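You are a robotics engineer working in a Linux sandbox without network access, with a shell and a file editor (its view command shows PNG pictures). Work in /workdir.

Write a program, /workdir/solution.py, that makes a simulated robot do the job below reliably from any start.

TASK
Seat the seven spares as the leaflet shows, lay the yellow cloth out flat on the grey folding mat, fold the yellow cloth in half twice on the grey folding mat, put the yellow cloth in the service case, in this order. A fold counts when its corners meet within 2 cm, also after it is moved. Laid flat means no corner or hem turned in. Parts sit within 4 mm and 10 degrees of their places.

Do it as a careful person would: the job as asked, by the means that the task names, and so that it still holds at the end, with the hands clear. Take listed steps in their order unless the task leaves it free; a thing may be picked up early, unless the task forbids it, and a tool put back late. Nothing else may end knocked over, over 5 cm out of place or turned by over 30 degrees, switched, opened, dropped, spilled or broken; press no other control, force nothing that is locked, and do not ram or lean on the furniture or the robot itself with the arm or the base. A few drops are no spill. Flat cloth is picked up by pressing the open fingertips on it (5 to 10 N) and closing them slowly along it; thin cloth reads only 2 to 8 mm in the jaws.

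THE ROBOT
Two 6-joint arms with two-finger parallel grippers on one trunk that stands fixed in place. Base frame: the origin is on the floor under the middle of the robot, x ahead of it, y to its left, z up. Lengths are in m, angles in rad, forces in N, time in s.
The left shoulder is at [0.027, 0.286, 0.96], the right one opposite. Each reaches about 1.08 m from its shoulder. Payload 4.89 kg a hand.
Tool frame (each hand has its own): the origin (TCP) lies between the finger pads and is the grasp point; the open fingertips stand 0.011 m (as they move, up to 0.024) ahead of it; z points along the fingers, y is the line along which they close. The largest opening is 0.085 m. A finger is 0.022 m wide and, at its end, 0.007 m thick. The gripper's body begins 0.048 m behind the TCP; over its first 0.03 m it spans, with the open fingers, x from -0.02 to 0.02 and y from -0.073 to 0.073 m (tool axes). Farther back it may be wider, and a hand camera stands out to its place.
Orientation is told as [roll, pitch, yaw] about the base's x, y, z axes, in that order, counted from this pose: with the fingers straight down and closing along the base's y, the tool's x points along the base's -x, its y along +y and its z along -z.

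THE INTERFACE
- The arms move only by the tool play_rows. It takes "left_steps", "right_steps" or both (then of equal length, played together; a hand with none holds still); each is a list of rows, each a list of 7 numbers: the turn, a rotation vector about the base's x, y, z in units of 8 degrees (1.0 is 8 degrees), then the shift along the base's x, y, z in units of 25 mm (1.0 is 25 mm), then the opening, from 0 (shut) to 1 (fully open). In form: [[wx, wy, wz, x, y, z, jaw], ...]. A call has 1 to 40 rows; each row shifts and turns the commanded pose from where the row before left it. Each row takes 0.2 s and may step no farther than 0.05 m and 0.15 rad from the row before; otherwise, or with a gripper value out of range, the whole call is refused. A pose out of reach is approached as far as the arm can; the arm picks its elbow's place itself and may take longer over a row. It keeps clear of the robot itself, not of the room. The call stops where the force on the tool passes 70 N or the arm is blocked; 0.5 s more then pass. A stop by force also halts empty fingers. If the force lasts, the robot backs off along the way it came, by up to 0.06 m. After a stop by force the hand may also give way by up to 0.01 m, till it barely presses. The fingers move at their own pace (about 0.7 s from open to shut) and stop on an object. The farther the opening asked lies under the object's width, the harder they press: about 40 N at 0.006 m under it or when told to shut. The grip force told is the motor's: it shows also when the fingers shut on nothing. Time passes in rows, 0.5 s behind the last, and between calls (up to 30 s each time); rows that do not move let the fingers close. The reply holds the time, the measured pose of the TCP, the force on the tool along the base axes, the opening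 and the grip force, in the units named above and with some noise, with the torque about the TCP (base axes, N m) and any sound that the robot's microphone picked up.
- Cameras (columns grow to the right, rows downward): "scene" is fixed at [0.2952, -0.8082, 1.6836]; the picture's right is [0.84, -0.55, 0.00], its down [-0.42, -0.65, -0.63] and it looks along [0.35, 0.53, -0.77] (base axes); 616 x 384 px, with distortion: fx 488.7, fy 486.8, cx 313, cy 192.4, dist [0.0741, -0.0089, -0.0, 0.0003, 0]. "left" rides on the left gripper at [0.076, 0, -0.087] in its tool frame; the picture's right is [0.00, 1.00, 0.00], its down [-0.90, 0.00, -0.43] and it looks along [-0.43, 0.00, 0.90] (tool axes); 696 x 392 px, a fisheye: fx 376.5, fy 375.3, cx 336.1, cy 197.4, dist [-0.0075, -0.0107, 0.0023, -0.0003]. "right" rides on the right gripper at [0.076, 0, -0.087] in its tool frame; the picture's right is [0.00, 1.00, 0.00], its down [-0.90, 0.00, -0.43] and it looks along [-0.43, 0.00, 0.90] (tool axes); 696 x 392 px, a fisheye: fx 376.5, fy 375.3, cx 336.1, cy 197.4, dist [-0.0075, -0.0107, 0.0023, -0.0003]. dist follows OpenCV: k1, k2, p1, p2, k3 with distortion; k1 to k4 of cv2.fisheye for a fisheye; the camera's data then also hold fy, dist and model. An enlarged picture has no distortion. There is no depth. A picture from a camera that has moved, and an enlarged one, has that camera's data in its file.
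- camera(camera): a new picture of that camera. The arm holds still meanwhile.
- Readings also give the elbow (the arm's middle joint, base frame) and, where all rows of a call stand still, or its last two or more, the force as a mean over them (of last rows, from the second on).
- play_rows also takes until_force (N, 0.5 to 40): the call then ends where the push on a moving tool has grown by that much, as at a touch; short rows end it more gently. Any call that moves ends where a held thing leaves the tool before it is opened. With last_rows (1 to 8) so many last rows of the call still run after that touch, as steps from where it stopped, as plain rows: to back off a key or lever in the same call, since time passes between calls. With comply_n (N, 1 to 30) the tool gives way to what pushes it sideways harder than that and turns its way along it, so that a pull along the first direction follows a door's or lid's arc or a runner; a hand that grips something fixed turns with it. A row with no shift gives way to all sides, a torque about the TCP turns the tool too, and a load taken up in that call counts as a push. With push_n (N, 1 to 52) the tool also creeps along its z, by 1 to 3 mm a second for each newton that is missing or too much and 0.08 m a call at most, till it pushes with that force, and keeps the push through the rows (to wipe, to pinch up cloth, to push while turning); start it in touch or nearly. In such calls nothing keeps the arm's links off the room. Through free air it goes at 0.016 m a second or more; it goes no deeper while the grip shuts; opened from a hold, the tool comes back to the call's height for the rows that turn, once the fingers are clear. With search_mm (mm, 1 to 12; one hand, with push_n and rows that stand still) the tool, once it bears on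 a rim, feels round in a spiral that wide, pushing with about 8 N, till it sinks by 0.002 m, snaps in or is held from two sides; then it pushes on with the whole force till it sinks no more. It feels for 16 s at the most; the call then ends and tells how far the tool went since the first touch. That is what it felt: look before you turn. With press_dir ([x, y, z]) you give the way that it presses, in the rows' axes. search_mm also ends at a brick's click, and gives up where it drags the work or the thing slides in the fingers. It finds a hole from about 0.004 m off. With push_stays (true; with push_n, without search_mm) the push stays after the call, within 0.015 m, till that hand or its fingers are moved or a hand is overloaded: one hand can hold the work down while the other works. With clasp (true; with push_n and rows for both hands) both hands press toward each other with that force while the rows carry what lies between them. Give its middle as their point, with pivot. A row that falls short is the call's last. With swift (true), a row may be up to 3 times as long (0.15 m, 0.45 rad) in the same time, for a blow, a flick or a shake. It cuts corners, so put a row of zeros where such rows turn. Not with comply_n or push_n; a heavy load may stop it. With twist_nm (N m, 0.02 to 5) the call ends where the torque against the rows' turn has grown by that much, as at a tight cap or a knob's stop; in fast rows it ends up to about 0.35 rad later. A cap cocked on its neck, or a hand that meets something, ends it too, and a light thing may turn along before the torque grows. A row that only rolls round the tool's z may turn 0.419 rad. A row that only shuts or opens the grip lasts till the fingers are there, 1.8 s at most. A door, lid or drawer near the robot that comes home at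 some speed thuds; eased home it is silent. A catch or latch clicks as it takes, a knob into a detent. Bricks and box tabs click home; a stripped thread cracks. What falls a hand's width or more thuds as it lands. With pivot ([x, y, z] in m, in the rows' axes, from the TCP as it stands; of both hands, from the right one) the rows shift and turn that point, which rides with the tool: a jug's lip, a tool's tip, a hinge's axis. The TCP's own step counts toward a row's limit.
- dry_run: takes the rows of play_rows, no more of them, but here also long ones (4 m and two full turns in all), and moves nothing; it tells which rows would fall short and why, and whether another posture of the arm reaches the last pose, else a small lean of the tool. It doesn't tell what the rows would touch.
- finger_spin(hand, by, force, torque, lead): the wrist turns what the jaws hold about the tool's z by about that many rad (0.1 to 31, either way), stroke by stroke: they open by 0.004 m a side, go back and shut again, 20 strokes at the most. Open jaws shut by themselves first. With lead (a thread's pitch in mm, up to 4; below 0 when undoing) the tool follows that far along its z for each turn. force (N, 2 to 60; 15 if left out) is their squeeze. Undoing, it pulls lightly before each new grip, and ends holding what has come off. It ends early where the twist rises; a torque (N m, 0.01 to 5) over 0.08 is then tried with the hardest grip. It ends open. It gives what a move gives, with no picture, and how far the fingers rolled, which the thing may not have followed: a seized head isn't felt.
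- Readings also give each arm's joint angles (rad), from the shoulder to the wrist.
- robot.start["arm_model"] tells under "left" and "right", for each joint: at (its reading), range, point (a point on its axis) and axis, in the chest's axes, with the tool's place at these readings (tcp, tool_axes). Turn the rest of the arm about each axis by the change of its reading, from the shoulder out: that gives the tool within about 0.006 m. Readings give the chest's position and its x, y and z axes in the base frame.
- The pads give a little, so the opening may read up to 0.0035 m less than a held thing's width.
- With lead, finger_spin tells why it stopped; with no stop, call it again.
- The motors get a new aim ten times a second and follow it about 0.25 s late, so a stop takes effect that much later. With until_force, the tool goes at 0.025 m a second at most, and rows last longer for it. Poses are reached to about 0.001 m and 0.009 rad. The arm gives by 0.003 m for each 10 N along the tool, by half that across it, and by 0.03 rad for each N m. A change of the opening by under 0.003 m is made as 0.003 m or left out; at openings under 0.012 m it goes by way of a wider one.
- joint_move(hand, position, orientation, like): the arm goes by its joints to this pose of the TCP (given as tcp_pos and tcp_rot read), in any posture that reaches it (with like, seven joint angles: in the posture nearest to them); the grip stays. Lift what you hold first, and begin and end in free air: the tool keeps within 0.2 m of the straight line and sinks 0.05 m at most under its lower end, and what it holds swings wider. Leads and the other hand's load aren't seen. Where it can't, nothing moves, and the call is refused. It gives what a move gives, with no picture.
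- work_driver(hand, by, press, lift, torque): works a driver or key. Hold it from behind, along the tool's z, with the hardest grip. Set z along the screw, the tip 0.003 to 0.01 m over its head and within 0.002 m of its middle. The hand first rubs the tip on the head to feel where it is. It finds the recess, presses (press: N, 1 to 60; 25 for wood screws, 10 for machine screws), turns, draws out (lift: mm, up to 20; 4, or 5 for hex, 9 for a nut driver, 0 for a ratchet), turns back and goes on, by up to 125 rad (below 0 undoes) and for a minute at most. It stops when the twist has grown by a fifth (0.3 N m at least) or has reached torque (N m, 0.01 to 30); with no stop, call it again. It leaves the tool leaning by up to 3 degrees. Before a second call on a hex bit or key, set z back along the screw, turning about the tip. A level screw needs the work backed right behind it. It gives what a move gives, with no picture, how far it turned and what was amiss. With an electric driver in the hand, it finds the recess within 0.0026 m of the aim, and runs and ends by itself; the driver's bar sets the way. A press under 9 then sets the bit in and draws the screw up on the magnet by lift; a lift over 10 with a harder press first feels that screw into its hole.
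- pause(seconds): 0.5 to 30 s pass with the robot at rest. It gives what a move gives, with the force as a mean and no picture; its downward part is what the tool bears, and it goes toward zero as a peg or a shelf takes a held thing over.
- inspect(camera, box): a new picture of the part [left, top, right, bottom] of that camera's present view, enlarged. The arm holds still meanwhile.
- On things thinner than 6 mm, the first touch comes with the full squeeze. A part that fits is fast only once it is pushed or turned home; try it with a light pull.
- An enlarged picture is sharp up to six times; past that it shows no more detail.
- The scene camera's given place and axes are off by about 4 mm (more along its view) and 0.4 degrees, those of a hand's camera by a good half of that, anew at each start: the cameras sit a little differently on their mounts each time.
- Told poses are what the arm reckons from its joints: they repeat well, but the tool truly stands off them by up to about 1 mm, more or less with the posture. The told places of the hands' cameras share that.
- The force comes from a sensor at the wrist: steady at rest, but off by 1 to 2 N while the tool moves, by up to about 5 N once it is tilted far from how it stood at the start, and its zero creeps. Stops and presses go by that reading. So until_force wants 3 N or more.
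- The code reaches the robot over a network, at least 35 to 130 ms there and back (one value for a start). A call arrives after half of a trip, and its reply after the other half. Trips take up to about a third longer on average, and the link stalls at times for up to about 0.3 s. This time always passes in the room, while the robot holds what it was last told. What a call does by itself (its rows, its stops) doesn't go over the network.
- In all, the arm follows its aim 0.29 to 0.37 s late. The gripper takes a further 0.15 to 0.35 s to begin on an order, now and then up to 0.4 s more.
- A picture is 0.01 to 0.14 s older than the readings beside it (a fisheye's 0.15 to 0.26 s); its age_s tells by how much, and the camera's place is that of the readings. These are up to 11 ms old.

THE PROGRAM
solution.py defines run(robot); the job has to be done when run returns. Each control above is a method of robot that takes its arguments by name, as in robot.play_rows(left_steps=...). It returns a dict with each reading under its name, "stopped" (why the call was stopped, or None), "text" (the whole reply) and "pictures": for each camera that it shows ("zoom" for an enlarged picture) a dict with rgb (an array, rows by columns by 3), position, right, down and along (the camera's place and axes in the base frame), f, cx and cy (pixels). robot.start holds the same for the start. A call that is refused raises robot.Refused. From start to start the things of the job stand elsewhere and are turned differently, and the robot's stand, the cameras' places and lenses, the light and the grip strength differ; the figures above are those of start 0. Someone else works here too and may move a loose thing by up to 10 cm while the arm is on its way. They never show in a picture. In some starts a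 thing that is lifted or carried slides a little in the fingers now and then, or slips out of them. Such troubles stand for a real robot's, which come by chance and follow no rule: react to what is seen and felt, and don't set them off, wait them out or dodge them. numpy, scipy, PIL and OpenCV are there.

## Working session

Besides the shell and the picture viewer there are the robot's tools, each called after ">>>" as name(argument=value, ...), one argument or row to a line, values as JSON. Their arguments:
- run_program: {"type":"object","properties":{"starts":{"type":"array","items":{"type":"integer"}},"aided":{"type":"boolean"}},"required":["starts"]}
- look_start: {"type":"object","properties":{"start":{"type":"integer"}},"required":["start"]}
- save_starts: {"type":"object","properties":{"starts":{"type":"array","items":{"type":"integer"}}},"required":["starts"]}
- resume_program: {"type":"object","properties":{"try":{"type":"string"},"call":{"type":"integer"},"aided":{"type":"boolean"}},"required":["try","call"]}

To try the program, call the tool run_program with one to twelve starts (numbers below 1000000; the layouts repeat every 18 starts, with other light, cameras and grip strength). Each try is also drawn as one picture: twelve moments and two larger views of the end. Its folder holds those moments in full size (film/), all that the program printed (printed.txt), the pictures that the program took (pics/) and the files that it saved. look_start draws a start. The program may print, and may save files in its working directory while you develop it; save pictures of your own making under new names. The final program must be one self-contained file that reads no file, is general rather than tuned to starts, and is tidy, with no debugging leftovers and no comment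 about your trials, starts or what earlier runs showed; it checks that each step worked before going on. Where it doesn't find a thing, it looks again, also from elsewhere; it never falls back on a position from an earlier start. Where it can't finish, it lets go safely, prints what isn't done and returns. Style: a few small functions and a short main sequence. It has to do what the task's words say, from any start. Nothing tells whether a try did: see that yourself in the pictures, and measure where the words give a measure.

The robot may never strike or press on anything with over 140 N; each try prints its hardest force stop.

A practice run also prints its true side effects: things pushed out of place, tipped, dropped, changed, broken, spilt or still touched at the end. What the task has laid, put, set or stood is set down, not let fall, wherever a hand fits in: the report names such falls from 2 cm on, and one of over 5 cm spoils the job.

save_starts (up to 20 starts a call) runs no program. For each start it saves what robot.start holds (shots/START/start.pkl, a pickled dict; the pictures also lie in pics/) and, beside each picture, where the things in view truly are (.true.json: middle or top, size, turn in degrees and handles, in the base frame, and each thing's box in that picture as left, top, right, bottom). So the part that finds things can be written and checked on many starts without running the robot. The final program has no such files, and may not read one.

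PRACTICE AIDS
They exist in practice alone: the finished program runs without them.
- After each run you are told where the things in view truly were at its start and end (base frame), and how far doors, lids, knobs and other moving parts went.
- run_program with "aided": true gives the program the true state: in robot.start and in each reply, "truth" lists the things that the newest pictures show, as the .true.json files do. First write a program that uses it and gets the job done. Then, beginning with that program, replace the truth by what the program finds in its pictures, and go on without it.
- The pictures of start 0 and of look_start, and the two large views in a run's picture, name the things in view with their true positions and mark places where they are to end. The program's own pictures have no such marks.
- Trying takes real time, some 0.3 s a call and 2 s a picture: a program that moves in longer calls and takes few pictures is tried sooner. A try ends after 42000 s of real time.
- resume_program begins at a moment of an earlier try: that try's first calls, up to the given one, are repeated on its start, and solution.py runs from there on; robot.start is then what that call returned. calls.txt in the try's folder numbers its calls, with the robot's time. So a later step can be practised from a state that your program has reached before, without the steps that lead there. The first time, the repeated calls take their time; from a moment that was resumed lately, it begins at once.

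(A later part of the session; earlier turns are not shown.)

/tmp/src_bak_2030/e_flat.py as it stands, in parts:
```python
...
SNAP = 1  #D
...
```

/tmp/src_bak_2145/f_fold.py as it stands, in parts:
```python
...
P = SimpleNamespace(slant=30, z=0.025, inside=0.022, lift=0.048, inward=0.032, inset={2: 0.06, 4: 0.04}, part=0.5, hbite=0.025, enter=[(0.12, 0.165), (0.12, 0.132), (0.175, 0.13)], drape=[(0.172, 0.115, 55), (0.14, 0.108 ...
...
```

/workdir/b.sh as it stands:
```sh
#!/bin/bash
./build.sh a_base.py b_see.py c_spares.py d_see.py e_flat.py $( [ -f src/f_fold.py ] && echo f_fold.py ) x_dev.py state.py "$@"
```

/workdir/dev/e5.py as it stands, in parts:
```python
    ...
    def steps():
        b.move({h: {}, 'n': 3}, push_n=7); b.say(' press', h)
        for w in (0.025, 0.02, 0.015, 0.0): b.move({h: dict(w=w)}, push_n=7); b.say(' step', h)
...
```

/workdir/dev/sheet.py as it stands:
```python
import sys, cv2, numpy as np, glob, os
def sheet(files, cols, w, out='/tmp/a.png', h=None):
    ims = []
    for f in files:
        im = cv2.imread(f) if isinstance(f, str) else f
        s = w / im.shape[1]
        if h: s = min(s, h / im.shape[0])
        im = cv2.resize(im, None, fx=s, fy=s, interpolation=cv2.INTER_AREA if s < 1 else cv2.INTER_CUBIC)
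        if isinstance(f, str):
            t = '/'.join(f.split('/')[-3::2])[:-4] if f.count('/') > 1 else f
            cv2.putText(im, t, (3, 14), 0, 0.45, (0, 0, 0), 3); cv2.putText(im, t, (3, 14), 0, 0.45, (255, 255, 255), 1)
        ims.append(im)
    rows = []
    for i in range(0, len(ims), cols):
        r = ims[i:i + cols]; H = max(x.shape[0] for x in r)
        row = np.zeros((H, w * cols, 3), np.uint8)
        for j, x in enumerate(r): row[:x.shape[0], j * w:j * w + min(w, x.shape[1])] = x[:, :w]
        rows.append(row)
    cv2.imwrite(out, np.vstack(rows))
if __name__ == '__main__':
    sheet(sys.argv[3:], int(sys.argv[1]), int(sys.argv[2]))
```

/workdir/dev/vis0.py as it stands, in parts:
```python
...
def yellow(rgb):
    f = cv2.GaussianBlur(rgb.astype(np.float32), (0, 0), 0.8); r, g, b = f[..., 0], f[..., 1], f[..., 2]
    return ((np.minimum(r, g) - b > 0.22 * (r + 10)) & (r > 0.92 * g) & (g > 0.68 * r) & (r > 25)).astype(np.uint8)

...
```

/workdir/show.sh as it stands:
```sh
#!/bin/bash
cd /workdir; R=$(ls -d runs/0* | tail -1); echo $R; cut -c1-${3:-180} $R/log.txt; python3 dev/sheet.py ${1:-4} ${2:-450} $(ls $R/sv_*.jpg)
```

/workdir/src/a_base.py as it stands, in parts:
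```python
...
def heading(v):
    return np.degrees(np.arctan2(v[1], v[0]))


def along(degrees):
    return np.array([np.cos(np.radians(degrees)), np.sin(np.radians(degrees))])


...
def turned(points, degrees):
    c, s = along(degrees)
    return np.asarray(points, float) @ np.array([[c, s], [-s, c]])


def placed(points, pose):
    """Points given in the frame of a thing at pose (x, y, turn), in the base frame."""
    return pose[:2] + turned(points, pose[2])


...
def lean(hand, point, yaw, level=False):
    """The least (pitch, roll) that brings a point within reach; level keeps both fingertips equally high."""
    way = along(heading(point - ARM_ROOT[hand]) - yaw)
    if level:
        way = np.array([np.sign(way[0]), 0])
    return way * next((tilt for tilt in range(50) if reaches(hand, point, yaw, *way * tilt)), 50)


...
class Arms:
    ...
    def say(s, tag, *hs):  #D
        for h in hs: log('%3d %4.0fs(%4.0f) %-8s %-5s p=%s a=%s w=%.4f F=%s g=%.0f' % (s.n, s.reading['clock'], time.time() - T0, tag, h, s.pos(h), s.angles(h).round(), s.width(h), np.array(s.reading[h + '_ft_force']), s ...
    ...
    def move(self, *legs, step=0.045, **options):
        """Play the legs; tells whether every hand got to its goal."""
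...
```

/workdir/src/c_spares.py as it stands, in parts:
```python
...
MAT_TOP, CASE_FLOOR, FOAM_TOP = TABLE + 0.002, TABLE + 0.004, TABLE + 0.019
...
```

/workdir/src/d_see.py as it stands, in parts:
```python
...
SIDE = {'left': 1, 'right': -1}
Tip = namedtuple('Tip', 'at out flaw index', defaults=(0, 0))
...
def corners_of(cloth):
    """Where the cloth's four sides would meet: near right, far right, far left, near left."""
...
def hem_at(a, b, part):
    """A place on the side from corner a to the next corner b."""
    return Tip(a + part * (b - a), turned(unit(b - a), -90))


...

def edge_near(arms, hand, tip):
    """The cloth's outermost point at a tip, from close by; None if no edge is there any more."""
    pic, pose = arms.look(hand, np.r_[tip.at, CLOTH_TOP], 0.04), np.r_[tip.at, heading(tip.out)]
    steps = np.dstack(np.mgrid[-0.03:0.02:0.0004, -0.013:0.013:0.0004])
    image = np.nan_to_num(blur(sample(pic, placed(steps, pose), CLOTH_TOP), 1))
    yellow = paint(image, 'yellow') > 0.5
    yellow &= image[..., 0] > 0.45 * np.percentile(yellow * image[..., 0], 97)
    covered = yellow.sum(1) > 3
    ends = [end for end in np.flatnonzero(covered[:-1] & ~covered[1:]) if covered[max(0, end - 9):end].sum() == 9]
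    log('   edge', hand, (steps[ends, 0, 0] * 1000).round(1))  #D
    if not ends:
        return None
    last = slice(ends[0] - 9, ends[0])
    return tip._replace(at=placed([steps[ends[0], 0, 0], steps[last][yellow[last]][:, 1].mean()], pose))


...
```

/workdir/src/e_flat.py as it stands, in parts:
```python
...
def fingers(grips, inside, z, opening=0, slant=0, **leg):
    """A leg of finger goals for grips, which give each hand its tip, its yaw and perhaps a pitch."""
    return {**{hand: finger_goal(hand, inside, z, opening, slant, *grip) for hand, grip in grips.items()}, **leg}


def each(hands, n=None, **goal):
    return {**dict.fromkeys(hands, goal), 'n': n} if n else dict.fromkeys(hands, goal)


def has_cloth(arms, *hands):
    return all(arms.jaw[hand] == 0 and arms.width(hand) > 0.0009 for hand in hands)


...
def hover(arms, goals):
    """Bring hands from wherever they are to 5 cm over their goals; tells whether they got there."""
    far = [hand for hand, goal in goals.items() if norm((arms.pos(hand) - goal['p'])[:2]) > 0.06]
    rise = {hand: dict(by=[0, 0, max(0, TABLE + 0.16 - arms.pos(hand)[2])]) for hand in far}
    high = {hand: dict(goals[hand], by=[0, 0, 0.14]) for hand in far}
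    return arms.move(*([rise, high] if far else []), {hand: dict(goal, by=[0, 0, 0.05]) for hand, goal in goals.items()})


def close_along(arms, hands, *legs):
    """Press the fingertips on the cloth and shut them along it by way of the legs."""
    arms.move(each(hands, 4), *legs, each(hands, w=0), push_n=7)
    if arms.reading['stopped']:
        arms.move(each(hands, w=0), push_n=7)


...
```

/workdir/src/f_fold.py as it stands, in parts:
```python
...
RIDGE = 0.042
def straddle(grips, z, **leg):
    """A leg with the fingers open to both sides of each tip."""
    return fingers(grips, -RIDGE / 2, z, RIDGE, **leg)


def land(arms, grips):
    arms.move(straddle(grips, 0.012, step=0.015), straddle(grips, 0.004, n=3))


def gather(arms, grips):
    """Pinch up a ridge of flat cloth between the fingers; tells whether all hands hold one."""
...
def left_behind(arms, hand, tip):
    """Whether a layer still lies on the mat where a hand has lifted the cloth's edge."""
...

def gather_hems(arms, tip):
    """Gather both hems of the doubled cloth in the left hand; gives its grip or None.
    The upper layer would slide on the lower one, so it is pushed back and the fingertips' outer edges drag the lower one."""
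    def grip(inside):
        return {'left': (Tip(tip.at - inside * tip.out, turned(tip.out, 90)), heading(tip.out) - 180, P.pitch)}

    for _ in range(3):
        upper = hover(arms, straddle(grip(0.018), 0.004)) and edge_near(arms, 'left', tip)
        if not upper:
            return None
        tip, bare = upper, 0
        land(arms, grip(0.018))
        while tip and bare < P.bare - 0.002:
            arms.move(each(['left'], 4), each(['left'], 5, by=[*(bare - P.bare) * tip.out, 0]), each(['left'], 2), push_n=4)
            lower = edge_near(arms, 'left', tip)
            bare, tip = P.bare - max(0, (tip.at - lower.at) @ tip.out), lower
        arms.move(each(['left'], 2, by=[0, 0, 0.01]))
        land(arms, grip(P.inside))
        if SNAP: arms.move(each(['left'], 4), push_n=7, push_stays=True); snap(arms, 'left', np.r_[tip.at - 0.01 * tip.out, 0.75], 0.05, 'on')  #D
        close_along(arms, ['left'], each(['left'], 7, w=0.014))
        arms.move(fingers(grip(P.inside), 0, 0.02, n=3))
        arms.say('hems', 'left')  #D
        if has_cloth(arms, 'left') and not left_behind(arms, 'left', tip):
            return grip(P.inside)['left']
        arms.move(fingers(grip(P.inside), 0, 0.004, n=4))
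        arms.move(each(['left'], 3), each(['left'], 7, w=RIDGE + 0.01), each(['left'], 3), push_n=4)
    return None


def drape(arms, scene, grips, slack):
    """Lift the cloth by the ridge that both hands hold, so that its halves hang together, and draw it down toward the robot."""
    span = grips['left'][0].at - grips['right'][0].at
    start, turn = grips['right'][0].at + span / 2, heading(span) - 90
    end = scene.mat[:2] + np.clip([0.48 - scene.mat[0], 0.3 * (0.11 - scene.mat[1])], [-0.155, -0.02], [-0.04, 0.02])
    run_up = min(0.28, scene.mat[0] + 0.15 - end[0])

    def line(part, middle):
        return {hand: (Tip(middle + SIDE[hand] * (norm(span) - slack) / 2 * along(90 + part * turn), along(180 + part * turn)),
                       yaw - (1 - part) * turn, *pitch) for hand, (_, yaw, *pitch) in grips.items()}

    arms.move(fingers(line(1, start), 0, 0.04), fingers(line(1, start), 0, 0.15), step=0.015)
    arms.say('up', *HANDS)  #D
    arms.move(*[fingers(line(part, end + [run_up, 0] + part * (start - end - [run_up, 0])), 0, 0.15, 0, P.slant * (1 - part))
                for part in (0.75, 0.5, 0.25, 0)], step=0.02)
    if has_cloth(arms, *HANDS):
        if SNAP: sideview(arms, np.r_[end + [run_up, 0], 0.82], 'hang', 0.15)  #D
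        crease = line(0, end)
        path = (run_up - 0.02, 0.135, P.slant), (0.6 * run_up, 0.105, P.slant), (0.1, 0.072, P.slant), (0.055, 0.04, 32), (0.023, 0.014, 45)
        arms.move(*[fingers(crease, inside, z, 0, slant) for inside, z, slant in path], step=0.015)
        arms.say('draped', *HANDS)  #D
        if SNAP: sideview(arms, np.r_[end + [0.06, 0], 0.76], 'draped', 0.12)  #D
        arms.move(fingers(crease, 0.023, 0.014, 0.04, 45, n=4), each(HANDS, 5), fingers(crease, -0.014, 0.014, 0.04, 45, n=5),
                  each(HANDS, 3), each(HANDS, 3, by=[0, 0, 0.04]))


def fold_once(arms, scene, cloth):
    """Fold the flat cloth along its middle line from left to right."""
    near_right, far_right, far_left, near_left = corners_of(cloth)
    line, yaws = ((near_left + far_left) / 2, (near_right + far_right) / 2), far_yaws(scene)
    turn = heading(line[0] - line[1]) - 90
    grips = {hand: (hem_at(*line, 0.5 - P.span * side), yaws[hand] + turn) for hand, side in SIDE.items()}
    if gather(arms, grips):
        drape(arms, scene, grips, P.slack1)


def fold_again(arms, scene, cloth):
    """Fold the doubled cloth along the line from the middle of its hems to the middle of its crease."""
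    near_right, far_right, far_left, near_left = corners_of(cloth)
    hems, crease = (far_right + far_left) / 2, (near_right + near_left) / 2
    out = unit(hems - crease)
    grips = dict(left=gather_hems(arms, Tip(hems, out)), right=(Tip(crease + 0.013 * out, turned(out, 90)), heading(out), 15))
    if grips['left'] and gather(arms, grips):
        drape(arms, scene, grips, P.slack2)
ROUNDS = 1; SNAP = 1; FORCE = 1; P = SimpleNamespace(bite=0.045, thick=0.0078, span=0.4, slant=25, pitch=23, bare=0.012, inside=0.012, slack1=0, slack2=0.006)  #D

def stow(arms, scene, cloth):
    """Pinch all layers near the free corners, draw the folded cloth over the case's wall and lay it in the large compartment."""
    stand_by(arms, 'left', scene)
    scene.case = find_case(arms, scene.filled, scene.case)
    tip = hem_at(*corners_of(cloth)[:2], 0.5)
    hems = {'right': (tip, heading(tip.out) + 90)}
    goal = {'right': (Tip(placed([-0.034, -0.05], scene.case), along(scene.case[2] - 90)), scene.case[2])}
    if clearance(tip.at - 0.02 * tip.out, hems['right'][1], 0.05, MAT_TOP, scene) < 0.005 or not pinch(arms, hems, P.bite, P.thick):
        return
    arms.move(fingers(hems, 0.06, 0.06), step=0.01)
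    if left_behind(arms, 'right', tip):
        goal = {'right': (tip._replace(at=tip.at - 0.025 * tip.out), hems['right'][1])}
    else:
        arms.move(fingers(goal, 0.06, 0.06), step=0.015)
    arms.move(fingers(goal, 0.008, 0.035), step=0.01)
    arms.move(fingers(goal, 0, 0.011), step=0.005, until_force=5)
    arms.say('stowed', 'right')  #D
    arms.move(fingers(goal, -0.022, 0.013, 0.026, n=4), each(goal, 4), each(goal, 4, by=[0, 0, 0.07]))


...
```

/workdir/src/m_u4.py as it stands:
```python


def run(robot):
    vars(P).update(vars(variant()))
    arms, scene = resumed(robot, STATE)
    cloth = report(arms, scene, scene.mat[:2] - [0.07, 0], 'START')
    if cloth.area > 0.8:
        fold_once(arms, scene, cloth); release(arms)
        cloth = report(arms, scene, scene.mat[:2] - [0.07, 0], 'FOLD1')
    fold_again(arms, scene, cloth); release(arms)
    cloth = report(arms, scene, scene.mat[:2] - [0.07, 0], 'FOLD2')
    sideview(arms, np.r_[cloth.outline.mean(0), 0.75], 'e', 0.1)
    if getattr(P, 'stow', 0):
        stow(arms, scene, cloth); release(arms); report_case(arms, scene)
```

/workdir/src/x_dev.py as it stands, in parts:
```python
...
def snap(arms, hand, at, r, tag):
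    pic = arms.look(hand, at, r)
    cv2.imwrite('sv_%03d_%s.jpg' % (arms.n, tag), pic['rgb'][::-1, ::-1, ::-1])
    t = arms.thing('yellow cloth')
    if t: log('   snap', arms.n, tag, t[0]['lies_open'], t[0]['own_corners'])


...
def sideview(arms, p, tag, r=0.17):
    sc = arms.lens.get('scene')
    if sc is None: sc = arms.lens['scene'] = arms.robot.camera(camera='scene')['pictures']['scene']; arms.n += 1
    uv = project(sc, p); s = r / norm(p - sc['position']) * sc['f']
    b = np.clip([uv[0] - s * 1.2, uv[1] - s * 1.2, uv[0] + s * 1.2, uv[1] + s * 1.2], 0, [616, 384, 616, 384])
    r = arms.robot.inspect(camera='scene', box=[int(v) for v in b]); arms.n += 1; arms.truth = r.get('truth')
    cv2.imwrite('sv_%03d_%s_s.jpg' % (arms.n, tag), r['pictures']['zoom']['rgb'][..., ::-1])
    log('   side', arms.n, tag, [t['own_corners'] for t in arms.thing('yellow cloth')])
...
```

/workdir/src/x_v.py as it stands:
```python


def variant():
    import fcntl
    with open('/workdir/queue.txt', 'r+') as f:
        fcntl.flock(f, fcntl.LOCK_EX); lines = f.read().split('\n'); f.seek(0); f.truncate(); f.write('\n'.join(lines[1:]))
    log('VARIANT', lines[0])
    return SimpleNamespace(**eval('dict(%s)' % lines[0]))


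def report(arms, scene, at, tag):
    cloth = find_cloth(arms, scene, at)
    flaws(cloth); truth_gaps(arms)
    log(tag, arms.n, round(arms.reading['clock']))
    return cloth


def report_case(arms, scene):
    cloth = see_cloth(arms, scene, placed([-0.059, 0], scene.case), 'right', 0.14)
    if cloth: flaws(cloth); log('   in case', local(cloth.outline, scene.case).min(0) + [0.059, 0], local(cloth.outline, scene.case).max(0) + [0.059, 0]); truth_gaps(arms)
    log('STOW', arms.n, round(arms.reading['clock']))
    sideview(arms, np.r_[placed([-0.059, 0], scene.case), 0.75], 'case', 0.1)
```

```bash
cd /workdir; ./show.sh 4 450 | grep -v "   side\|   cloth"
```

```text
runs/078_start9
VARIANT stow=1
   flaws [([0.548, 0.205], 135, 65), ([0.682, 0.207], 46, 20)] sides [0.1435 0.2857 0.1314 0.279 ] diag [0.314 0.314]
   GAPS [275, 272, 15, 17, 285, 262] 2d [275, 272, 11, 14, 285, 262] z [10. 10.  0.  0.] 0.51
START 5 256
   edge left [-4.]
   edge left [0.]
   snap 17 on 0.51 [[0.681, -0.075, 0.753], [0.674, 0.196, 0.753], [0.671, 0.207, 0.743], [0.685, -0.065, 0.743]]
 19  282s(  62) hems     left  p=[0.6774 0.063  0.7841] a=[-180.   23.    0.] w=0.0023 F=[-0.7  0.6 -0.9] g=22
   behind 1.00
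   GAPS [241, 268, 29, 11, 267, 243] 2d [241, 268, 28, 5, 267, 243] z [10.  9.  1.  0.] 0.49
   edge left [-0.4]
   edge left [-12.    0.8]
   edge left [-10.8  13.2]
   edge left [-10.4]
   edge left [-12.4]
   edge left [-13.6]
   edge left [-10.8]
   edge left [-11.6]
   edge left [-10.8]
   edge left [-12.]
   edge left [-13.6]
   edge left [-10.8]
   edge left []
```

View /tmp/a.png

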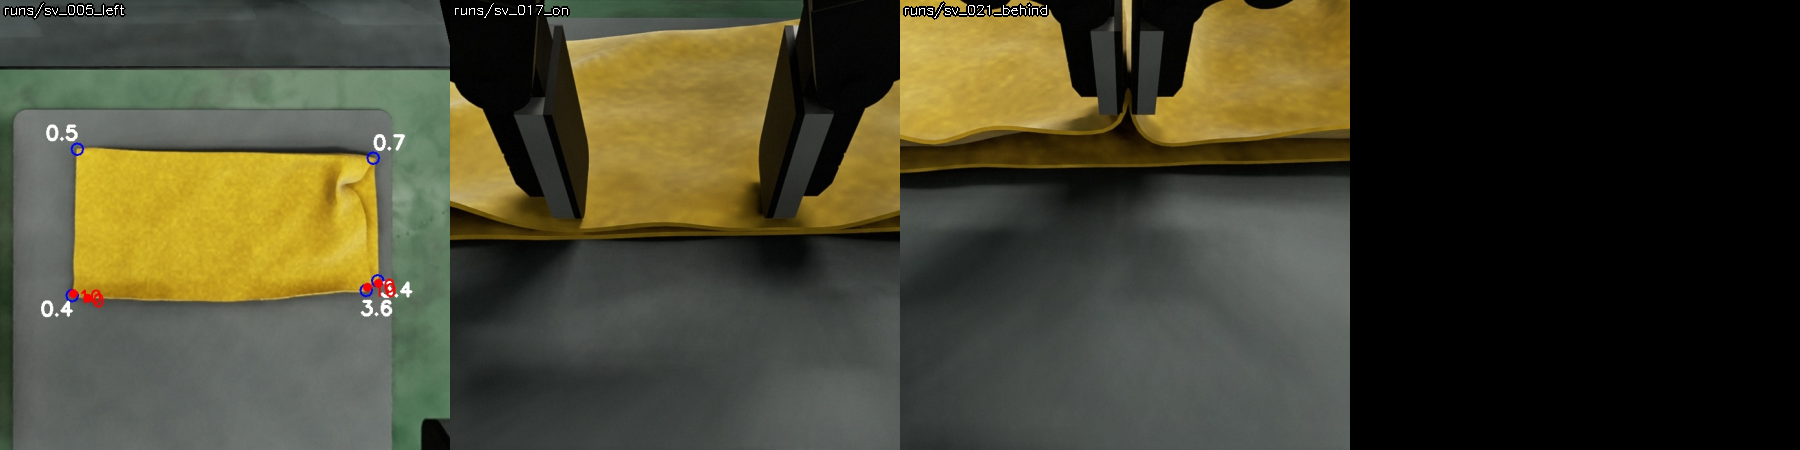

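```bash
cd /workdir; ls runs | tail -3; sed -n 1,40p runs/078_start9/calls.txt | cut -c1-200; ls runs/078_start9/pics | head -40
```

```text
076_start9
077_start9
078_start9
1 0.1 s camera
2 0.1 s camera
3 1.9 s play_rows
4 4.7 s play_rows
5 6.5 s play_rows
6 7.5 s pause
7 7.6 s camera
8 10.1 s play_rows
9 11.1 s pause
10 11.2 s inspect
11 14.6 s play_rows
12 15.6 s pause
13 15.7 s inspect
14 17.3 s play_rows
15 18.3 s pause
16 18.4 s inspect
17 24.2 s play_rows
18 25.2 s pause
19 25.3 s inspect
20 26.9 s play_rows
21 28.0 s pause
22 28.0 s inspect
23 32.2 s play_rows
24 34.6 s play_rows
25 35.7 s pause
26 35.7 s camera
27 39.1 s play_rows
28 40.2 s pause
29 40.2 s inspect
30 41.9 s play_rows
31 42.9 s pause
32 43.0 s inspect
33 46.4 s play_rows
34 47.4 s pause
35 47.5 s inspect
36 49.1 s play_rows
37 50.1 s pause
38 50.2 s inspect
39 56.0 s play_rows
40 57.1 s pause
155_zoom.json
155_zoom.png
156_left.json
156_left.png
157_right.json
157_right.png
160_zoom.json
160_zoom.png
163_zoom.json
163_zoom.png
168_zoom.json
168_zoom.png
173_zoom.json
173_zoom.png
177_zoom.json
177_zoom.png
183_zoom.json
183_zoom.png
187_zoom.json
187_zoom.png
191_zoom.json
191_zoom.png
194_zoom.json
194_zoom.png
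197_zoom.json
197_zoom.png
200_zoom.json
200_zoom.png
204_zoom.json
204_zoom.png
207_zoom.json
207_zoom.png
210_zoom.json
210_zoom.png
213_zoom.json
213_zoom.png
217_zoom.json
217_zoom.png
220_zoom.json
220_zoom.png
```

```bash
cd /workdir; R=runs/078_start9/pics; python3 dev/sheet.py 4 450 $R/163_zoom.png $R/168_zoom.png $R/173_zoom.png $R/177_zoom.png $R/183_zoom.png $R/187_zoom.png $R/191_zoom.png $R/194_zoom.png
```

```text
(no output)
```

View /tmp/a.png

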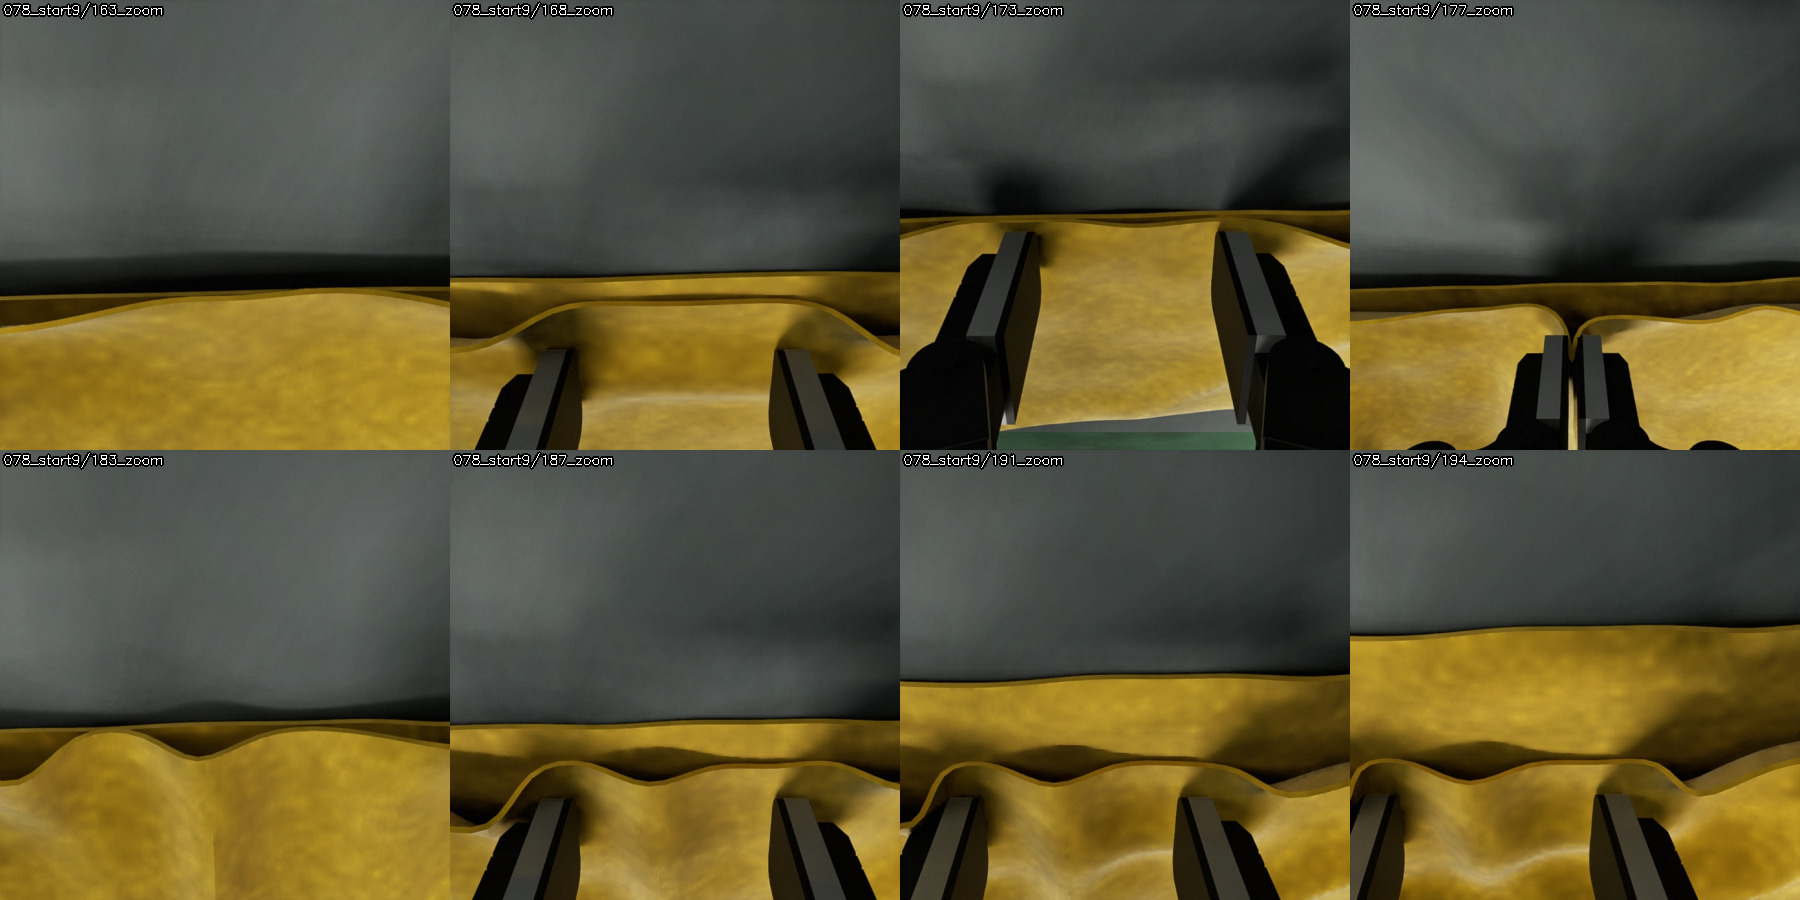

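```bash
cd /workdir; sed -n 1,75p src/b_see.py; cat runs/078_start9/pics/168_zoom.json; ls dev
```

```text
# ---------------------------------------------------------------- pictures

def trued(pic, mount):
    """The picture with its camera's place and axes corrected by mount (a turn and a shift)."""
    frame = np.array([pic['right'], pic['down'], pic['along']]).T
    right, down, ahead = (frame @ Rotation.from_rotvec(mount[:3]).as_matrix()).T
    return dict(pic, right=right, down=down, along=ahead, position=pic['position'] + frame @ mount[3:])


def project(pic, points):
    frame = np.array([pic['right'], pic['down'], pic['along']]).T
    x, y, z = np.moveaxis((np.asarray(points, float) - pic['position']) @ frame, -1, 0)
    if pic.get('model') == 'fisheye':
        r = np.hypot(x, y) + 1e-12
        angle = np.arctan2(r, z)
        scale = angle * np.polyval([*pic['dist'][::-1], 1], angle ** 2) / r
    else:
        scale = 1 / np.maximum(z, 1e-6)
    return np.stack([pic['cx'] + pic['f'] * x * scale, pic['cy'] + pic.get('fy', pic['f']) * y * scale], -1)


def unproject(pic, pixel, z):
    """Where the ray through a pixel of an enlarged picture meets height z."""
    ray = (pixel - [pic['cx'], pic['cy']]) / pic['f'] @ np.array([pic['right'], pic['down']]) + pic['along']
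    return pic['position'] + ray * (z - pic['position'][2]) / ray[2]


def sample(pic, places, z):
    """The colours at a grid of places (x, y) at height z, NaN where unseen."""
    u, v = np.moveaxis(project(pic, np.dstack([places, np.full(places.shape[:2], z)])), -1, 0).astype(np.float32)
    return cv2.remap(pic['rgb'].astype(np.float32), u, v, cv2.INTER_LINEAR, borderValue=(np.nan,) * 3)


def grid(mid, half, px):
    """Places px apart round mid: rows along x, columns along y."""
    n = round(half / px)
    return mid[:2] + np.dstack(np.mgrid[-n:n + 1, -n:n + 1]) * px


def blur(image, sigma):
    return cv2.GaussianBlur(image, (0, 0), sigma)


def paint(image, colour):
    """How surely each pixel has a colour, from 0 to 1."""
    red, green, blue = np.moveaxis(np.log(image + 12), -1, 0)
    a, b = red - green, blue - green
    grey = (0.2 - abs(a), 0.2 - abs(b), (a + b) / 2 + 0.13)
    margins = {'green': (-0.05 - a, -0.04 - b, a + 0.7), 'red': (a - 1.1,), 'blue': (-0.5 - a, b - 0.05),
               'orange': (a - 0.08, 1 - a, -0.35 - b), 'brown': (a - 0.05, -0.25 - b),
               'amber': (a - 0.05, 0.6 - a, -0.85 - b), 'yellow': (a + 0.02, 0.45 - a, -0.6 - b),
               'pale': (0.18 - abs(a), b + 0.45, green - 5), 'grey': grey, 'dark': (*grey, 5.2 - green),
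               'white': ((green - 5.22) / 6, 0.25 - abs(a)), 'black': ((4.5 - np.maximum(red, green)) / 18,)}[colour]
    return np.nan_to_num(np.clip(0.5 + 12 * np.min(margins, 0), 0, 1))


def edges(image):
    """Edge directions as complex numbers of twice their angle, about 1 long on a clear edge."""
    dx, dy = np.nan_to_num(np.gradient(np.atleast_3d(blur(np.log(image + 25), 1)), axis=(0, 1)))
    field = ((dx + 1j * dy) ** 2).sum(-1)
    return field / (2.5 * blur(abs(field), 3) + 0.002)


def foam_only(image):
    """One channel in which the foam's top stands out from both the dark walls and the orange floors of its pockets."""
    shade = image[..., 2:] - 0.55 * image[..., :1]
    return 100 * np.clip(shade / np.median(np.r_[shade[shade > 8], 25]), 0.4, 1.3)


def circle(radius, x=0, y=0):
    """Outlines are given in mm and kept as rows of (x, y, normal) in m."""
    out = along(np.arange(0, 360, 7.5)).T
    return np.c_[([x, y] + radius * out) / 1000, out]
{"position": [0.7622, 0.0629, 0.8204], "right": [0.0053, -1.0, -0.0031], "down": [-0.6651, -0.0057, 0.7468], "along": [-0.7468, -0.0018, -0.6651], "f": 930.0, "cx": 349.7, "cy": 433.8, "age_s": 0.235}cal0.py
cal1.py
col.py
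e1.py
e2.py
e3.py
e4.py
e5.py
e6.py
e7.py
e8.py
e9.py
flat1.py
flat2.py
lib0.py
lib1.py
lib2.py
pin.py
prof.py
see.py
sheet.py
sl.py
sp.py
state.py
sum.py
t1.py
t10.py
t11.py
t2.py
t3.py
t4.py
t5.py
t6.py
t7.py
t8.py
t9.py
tail.py
tops.py
vis0.py
zs.py
```

```bash
cd /workdir; python3 - <<'EOF'
p='src/d_see.py'; s=open(p).read()
s=s.replace('''def edge_near(arms, hand, tip):
    """The cloth's outermost point at a tip, from close by; None if no edge is there any more."""''','''def edge_near(arms, hand, tip, lowest=False):
    """The edge of the cloth's top layer at a tip, or of whichever stands out farthest, from close by; None if there is none."""''')
s=s.replace("yellow &= image[..., 0] > 0.45 * np.percentile(yellow * image[..., 0], 97)","yellow &= lowest | (image[..., 0] > 0.45 * np.percentile(yellow * image[..., 0], 97))")
s=s.replace('''    last = slice(ends[0] - 9, ends[0])
    return tip._replace(at=placed([steps[ends[0], 0, 0], steps[last][yellow[last]][:, 1].mean()], pose))''','''    end = ends[-1 if lowest else 0]
    return tip._replace(at=placed([steps[end, 0, 0], steps[end - 9:end][yellow[end - 9:end]][:, 1].mean()], pose))''')
open(p,'w').write(s)
p='src/f_fold.py'; s=open(p).read()
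a=s.index("def gather_hems"); b=s.index("def drape")
new='''def gather_hems(arms, tip):
    """Gather both hems of the doubled cloth in the left hand; gives its grip or None. The upper layer would slide on the
    lower one, so the fingertips push it back, then rock onto their outer edges and drag the strip that they have bared."""
    def grip(inside, pitch=0):
        at = tip.at - (inside + 0.011 * along(pitch)[0]) * tip.out
        return {'left': (Tip(at, turned(tip.out, 90)), heading(tip.out) - 180, pitch)}

    for overhang in P.over, P.over + 0.003, P.over - 0.003:
        tip = hover(arms, straddle(grip(-overhang), 0.004)) and edge_near(arms, 'left', tip, lowest=True)
        if not tip:
            return None
        land(arms, grip(-overhang))
        for _ in range(2):
            arms.move(each(['left'], 3), straddle(grip(P.inside), 0.003, n=5), each(['left'], 2), push_n=4)
            arms.say('slid', 'left')  #D
            tip = edge_near(arms, 'left', tip, lowest=True) or tip
        held = grip(P.inside, P.pitch)
        arms.move(straddle(held, 0.002, n=8), each(['left'], 2), push_n=4)
        if SNAP: arms.say('rocked', 'left'); snap(arms, 'left', np.r_[tip.at - 0.01 * tip.out, 0.75], 0.05, 'on')  #D
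        close_along(arms, held, each(held, 7, w=0.014))
        arms.move(fingers(held, 0, 0.02, n=3))
        arms.say('hems', 'left')  #D
        if has_cloth(arms, 'left') and not left_behind(arms, 'left', tip):
            return held['left']
        arms.move(fingers(held, 0, 0.004, n=4))
        arms.move(each(held, 3), each(held, 7, w=RIDGE + 0.01), each(held, 3), push_n=4)
    return None


'''
s=s[:a]+new+s[b:]
s=s.replace("bare=0.012, inside=0.012","over=0.009, inside=0.003")
open(p,'w').write(s)
EOF
./b.sh x_v.py m_u4.py; echo "stow=1" > queue.txt
```

```text
1529 solution.py
```

>>> resume_program(
  try="072_start9",
  call=126,
  aided=true,
)

```text
start 9: the program ran to its end; ended at 371 s after 62 calls; force stops 0; side effects: none; picture: runs/079_start9/film.png
truly, at the start (base frame, m): oil bottle middle [0.596, -0.418, 0.782], turned -74.0 degrees; grease pot middle [0.727, -0.577, 0.762], turned 83.0 degrees; filter cartridge middle [0.535, -0.46, 0.764], turned -36.0 degrees; spare relay middle [0.771, -0.384, 0.762], turned -3.0 degrees; shock absorber middle [0.689, -0.383, 0.77], turned -36.0 degrees; suction cup middle [0.827, -0.437, 0.761], turned 128.0 degrees; suction cup middle [0.541, -0.405, 0.761], turned -92.0 degrees; yellow cloth middle [0.605, 0.3, 0.759], its own corners [[0.656, 0.361, 0.741], [0.65, 0.301, 0.741], [0.52, 0.244, 0.741], [0.649, 0.259, 0.741]], 24% lying open; grey folding mat top [0.688, 0.043, 0.742], turned -90.0 degrees; case top [0.611, -0.25, 0.744], turned -90.0 degrees; service case middle [0.67, -0.25, 0.752], turned -90.0 degrees; leaflet middle [0.996, -0.174, 0.873], turned -104.0 degrees
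truly, at the end (base frame, m): oil bottle middle [0.596, -0.418, 0.782], turned -74.0 degrees; grease pot middle [0.727, -0.577, 0.762], turned 83.0 degrees; filter cartridge middle [0.535, -0.46, 0.764], turned -36.0 degrees; spare relay middle [0.771, -0.384, 0.762], turned -3.0 degrees; shock absorber middle [0.689, -0.383, 0.77], turned -36.0 degrees; suction cup middle [0.827, -0.437, 0.761], turned 128.0 degrees; suction cup middle [0.541, -0.405, 0.761], turned -92.0 degrees; yellow cloth middle [0.635, -0.258, 0.751], its own corners [[0.694, -0.188, 0.76], [0.689, -0.189, 0.746], [0.704, -0.203, 0.766], [0.686, -0.184, 0.747]], 25% lying open; grey folding mat top [0.688, 0.043, 0.742], turned -90.0 degrees; case top [0.611, -0.25, 0.744], turned -90.0 degrees; service case middle [0.67, -0.25, 0.752], turned -90.0 degrees; yellow plug middle [0.662, 0.714, 0.747], turned -90.0 degrees
```

```bash
cd /workdir; ./show.sh 4 450 | grep -v "   side\|   cloth"
```

```text
runs/079_start9
VARIANT stow=1
   flaws [([0.548, 0.205], 135, 65), ([0.682, 0.207], 46, 20)] sides [0.1435 0.2857 0.1314 0.279 ] diag [0.314 0.314]
   GAPS [275, 272, 15, 17, 285, 262] 2d [275, 272, 11, 14, 285, 262] z [10. 10.  0.  0.] 0.51
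START 5 256
   edge left [-2.]
 10  269s(  25) slid     left  p=[0.671  0.0627 0.7664] a=[-180.   -0.    0.] w=0.0426 F=[1.7 0.8 3.8] g=1
   edge left [-2.]
 13  273s(  45) slid     left  p=[0.6669 0.0619 0.7666] a=[-180.   -0.   -0.] w=0.0426 F=[2.2 1.2 3.6] g=1
   edge left [0.]
 16  277s(  62) rocked   left  p=[0.6762 0.0614 0.7677] a=[-180.   23.   -0.] w=0.0429 F=[1.3 1.2 5.6] g=1
   snap 18 on 0.51 [[0.68, -0.074, 0.754], [0.671, 0.195, 0.755], [0.671, 0.207, 0.743], [0.685, -0.064, 0.743]]
  STOPPED 19 stopped in row 8 (left hand): the held thing left the tool; the commanded pose is now the measured one
 21  288s( 108) hems     left  p=[0.6767 0.0604 0.7843] a=[-180.   23.   -0.] w=0.0034 F=[-0.3  0.7 -1. ] g=6
   behind 0.09
   GAPS [235, 237, 15, 15, 249, 225] 2d [235, 237, 13, 11, 248, 225] z [10.  8.  1.  0.] 0.47
  STOPPED 26 stopped in row 10 (right hand): the held thing left the tool; the commanded pose is now the measured one
 28  305s( 174) gathered right p=[0.5552 0.0639 0.7838] a=[ 0. 15. -0.] w=0.0049 F=[ 1.3 -0.3 -0.3] g=5
 29  308s( 184) up       left  p=[0.6748 0.0609 0.9177] a=[-180.   23.   -0.] w=0.0034 F=[-0.6  0.2 -1.6] g=6
 29  308s( 184) up       right p=[0.5566 0.0643 0.9182] a=[ 0. 15. -0.] w=0.0049 F=[ 1.   0.  -0.5] g=4
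 33  318s( 232) draped   left  p=[0.5391 0.1225 0.7783] a=[-88.  23.  45.] w=0.0030 F=[0.9 0.5 0.9] g=5
 33  318s( 232) draped   right p=[0.5384 0.0056 0.7786] a=[ 92.  15. -45.] w=0.0046 F=[ 1.1  0.  -0.1] g=3
   flaws [([0.692, 0.132], 43, 45), ([0.541, 0.129], 136, 18)] sides [0.1387 0.1473 0.1534 0.138 ] diag [0.21  0.198]
   GAPS [17, 33, 26, 18, 30, 9] 2d [6, 33, 26, 8, 25, 9] z [16.  0.  0.  0.] 0.27
FOLD2 39 333
   case 0.58 [ 0.6702 -0.2502  0.0232]
   edge right [0.]
 50  351s( 285) shut     right p=[0.6116 0.0191 0.7686] a=[-1.  0. 17.] w=0.0110 F=[ 0.4 -2.4  4.2] g=22
 51  352s( 291) pinch    right p=[0.6107 0.0193 0.7763] a=[-1.  0. 17.] w=0.0103 F=[ 0.7  0.4 -0.7] g=21
   behind 0.00
   GAPS [15, 33, 26, 16, 29, 9] 2d [6, 33, 26, 8, 25, 9] z [14.  0.  0.  0.] 0.2
 57  364s( 354) stowed   right p=[ 0.6365 -0.2999  0.778 ] a=[ 0.  0. -0.] w=0.0099 F=[ 1.2 -0.9  0.9] g=20
   flaws [([0.718, -0.183], 47, 47), ([0.718, -0.249], -2, 13)] sides [0.1455 0.1449 0.1586 0.1361] diag [0.212 0.202]
   in case [-0.048 -0.084] [0.108  0.0666]
   GAPS [15, 32, 29, 16, 19, 6] 2d [5, 26, 21, 9, 18, 6] z [17.  3. 23.  4.] 0.25
STOW 61 370
```

View /tmp/a.png

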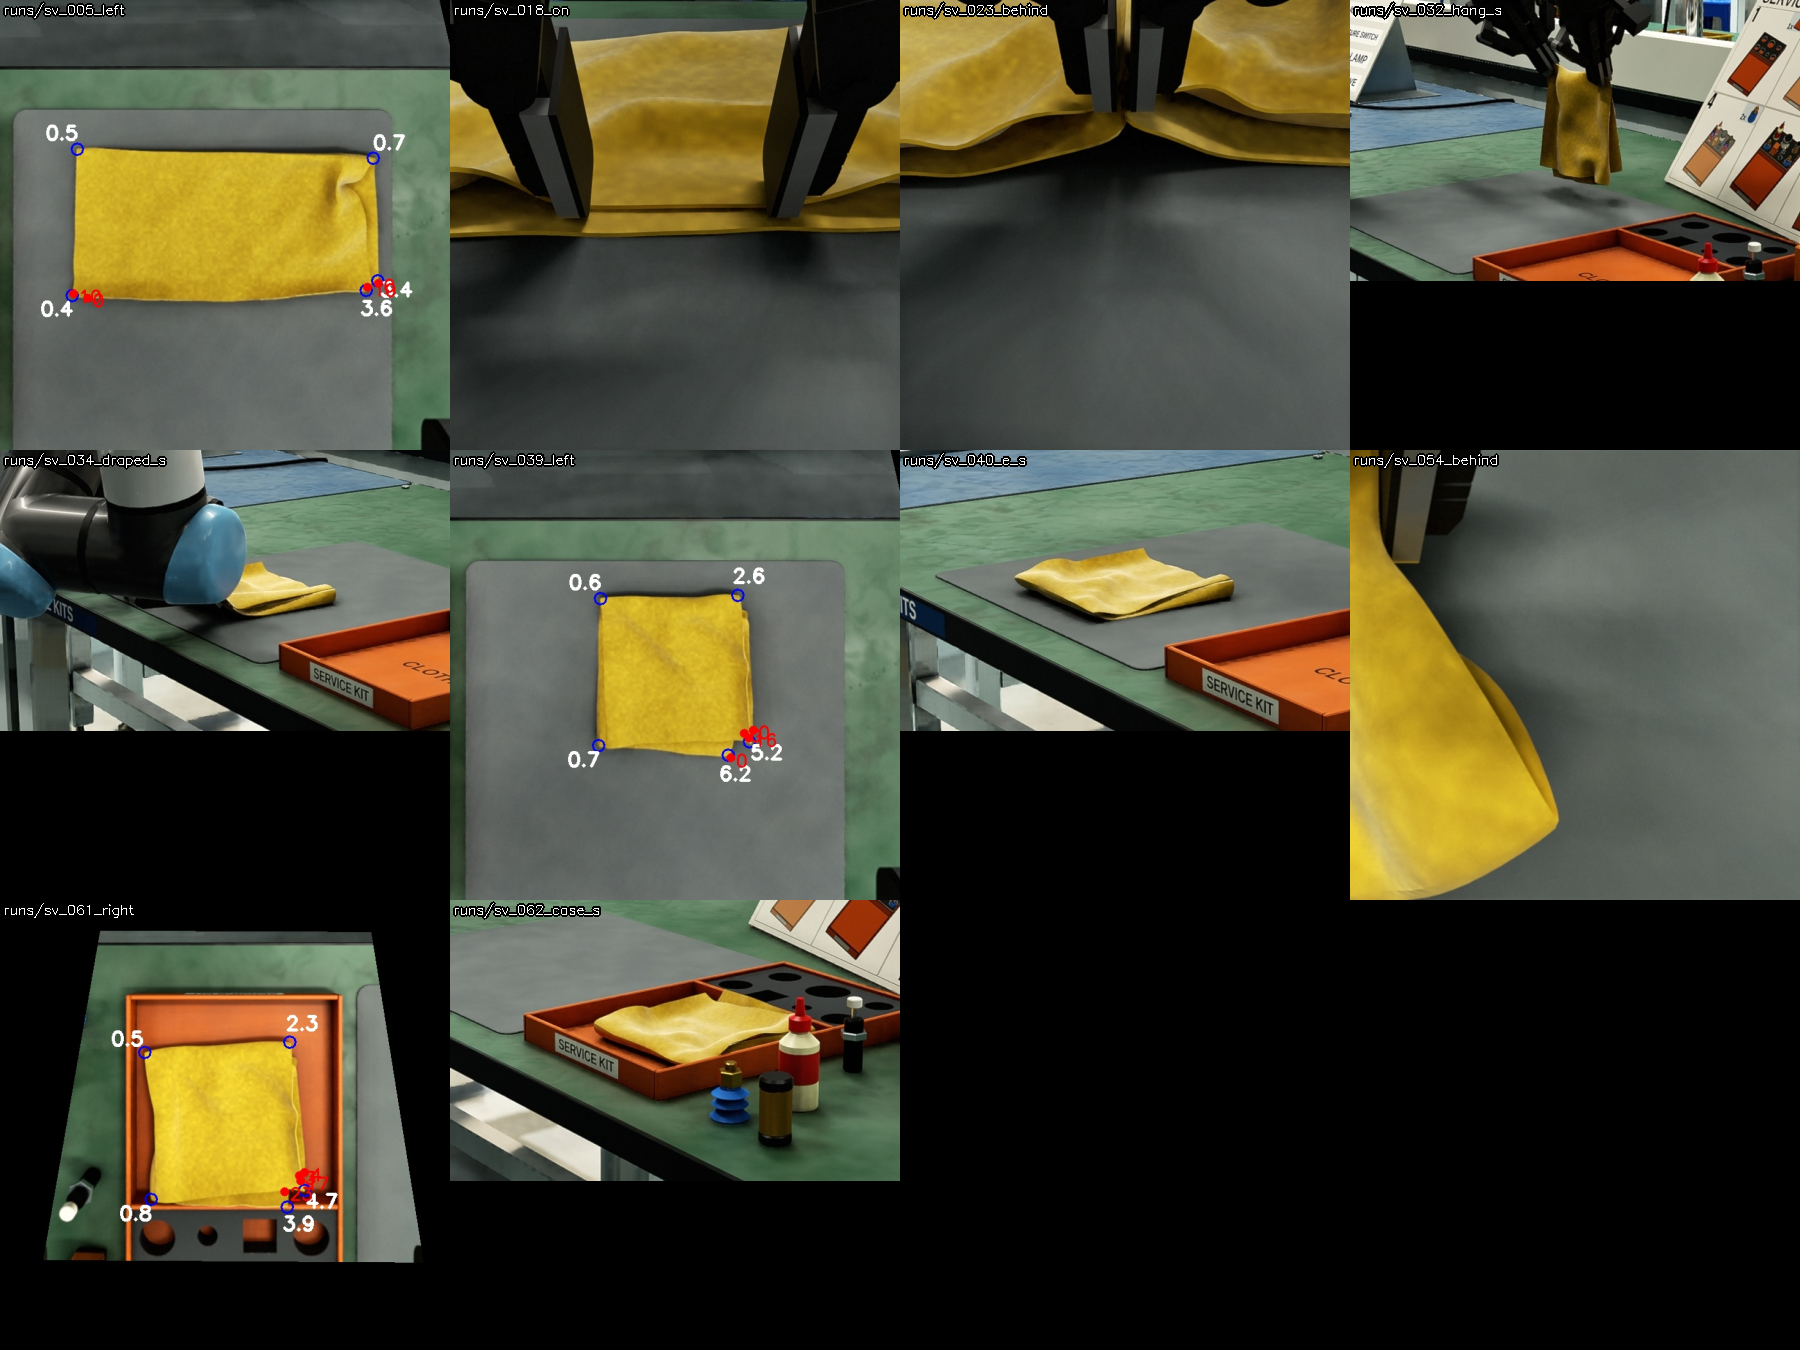

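```bash
cd /workdir; python3 - <<'EOF'
p='src/d_see.py'; s=open(p).read()
s=s.replace('''    end = ends[-1 if lowest else 0]
    return tip._replace(at=placed([steps[end, 0, 0], steps[end - 9:end][yellow[end - 9:end]][:, 1].mean()], pose))''','''    last = slice(ends[0] - 9, ends[0])
    edge = (steps[ends[-1], 0, 0], 0) if lowest else (steps[ends[0], 0, 0], steps[last][yellow[last]][:, 1].mean())
    return tip._replace(at=placed(edge, pose))''')
open(p,'w').write(s)
p='src/f_fold.py'; s=open(p).read()
a=s.index("def fold_once"); b=s.index("def fold_again")
new='''def fold_once(arms, scene, cloth):
    """Fold the flat cloth along its middle line from far to near."""
    near_right, far_right, far_left, near_left = corners_of(cloth)
    far, near = (far_right + far_left) / 2, (near_right + near_left) / 2
    yaw = heading(far - near)
    pitch = lean('left', np.r_[hem_at(far, near, 0.5 - P.span).at, MAT_TOP + 0.06], yaw, level=True)[0]
    grips = {hand: (hem_at(far, near, 0.5 - P.span * side), yaw, pitch) for hand, side in SIDE.items()}
    if gather(arms, grips):
        drape(arms, scene, grips, P.slack1)


'''
s=s[:a]+new+s[b:]
s=s.replace("placed([-0.034, -0.05], scene.case)","placed([-0.059, -0.05], scene.case)")
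s=s.replace("        if SNAP: sideview(arms, np.r_[end + [0.06, 0], 0.76], 'draped', 0.12)  #D\n","")
open(p,'w').write(s)
EOF
./b.sh x_v.py m_u4.py; echo "stow=1" > queue.txt
```

```text
1530 solution.py
```

>>> resume_program(
  try="072_start9",
  call=111,
  aided=true,
)

```text
start 9: the program ran to its end; ended at 397 s after 92 calls; force stops 0; side effects: none; picture: runs/080_start9/film.png
truly, at the start (base frame, m): oil bottle middle [0.596, -0.418, 0.782], turned -74.0 degrees; grease pot middle [0.727, -0.577, 0.762], turned 83.0 degrees; filter cartridge middle [0.535, -0.46, 0.764], turned -36.0 degrees; spare relay middle [0.771, -0.384, 0.762], turned -3.0 degrees; shock absorber middle [0.689, -0.383, 0.77], turned -36.0 degrees; suction cup middle [0.827, -0.437, 0.761], turned 128.0 degrees; suction cup middle [0.541, -0.405, 0.761], turned -92.0 degrees; yellow cloth middle [0.605, 0.3, 0.759], its own corners [[0.656, 0.361, 0.741], [0.65, 0.301, 0.741], [0.52, 0.244, 0.741], [0.649, 0.259, 0.741]], 24% lying open; grey folding mat top [0.688, 0.043, 0.742], turned -90.0 degrees; case top [0.611, -0.25, 0.744], turned -90.0 degrees; service case middle [0.67, -0.25, 0.752], turned -90.0 degrees; leaflet middle [0.996, -0.174, 0.873], turned -104.0 degrees
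truly, at the end (base frame, m): oil bottle middle [0.596, -0.418, 0.782], turned -74.0 degrees; grease pot middle [0.727, -0.577, 0.762], turned 83.0 degrees; filter cartridge middle [0.535, -0.46, 0.764], turned -36.0 degrees; spare relay middle [0.771, -0.384, 0.762], turned -3.0 degrees; shock absorber middle [0.689, -0.383, 0.77], turned -36.0 degrees; suction cup middle [0.827, -0.437, 0.761], turned 128.0 degrees; suction cup middle [0.541, -0.405, 0.761], turned -92.0 degrees; yellow cloth middle [0.611, -0.268, 0.75], its own corners [[0.666, -0.197, 0.745], [0.672, -0.201, 0.745], [0.674, -0.2, 0.749], [0.668, -0.202, 0.753]], 25% lying open; grey folding mat top [0.688, 0.043, 0.742], turned -90.0 degrees; case top [0.611, -0.25, 0.744], turned -90.0 degrees; service case middle [0.67, -0.25, 0.752], turned -90.0 degrees; yellow plug middle [0.662, 0.714, 0.747], turned -90.0 degrees
```

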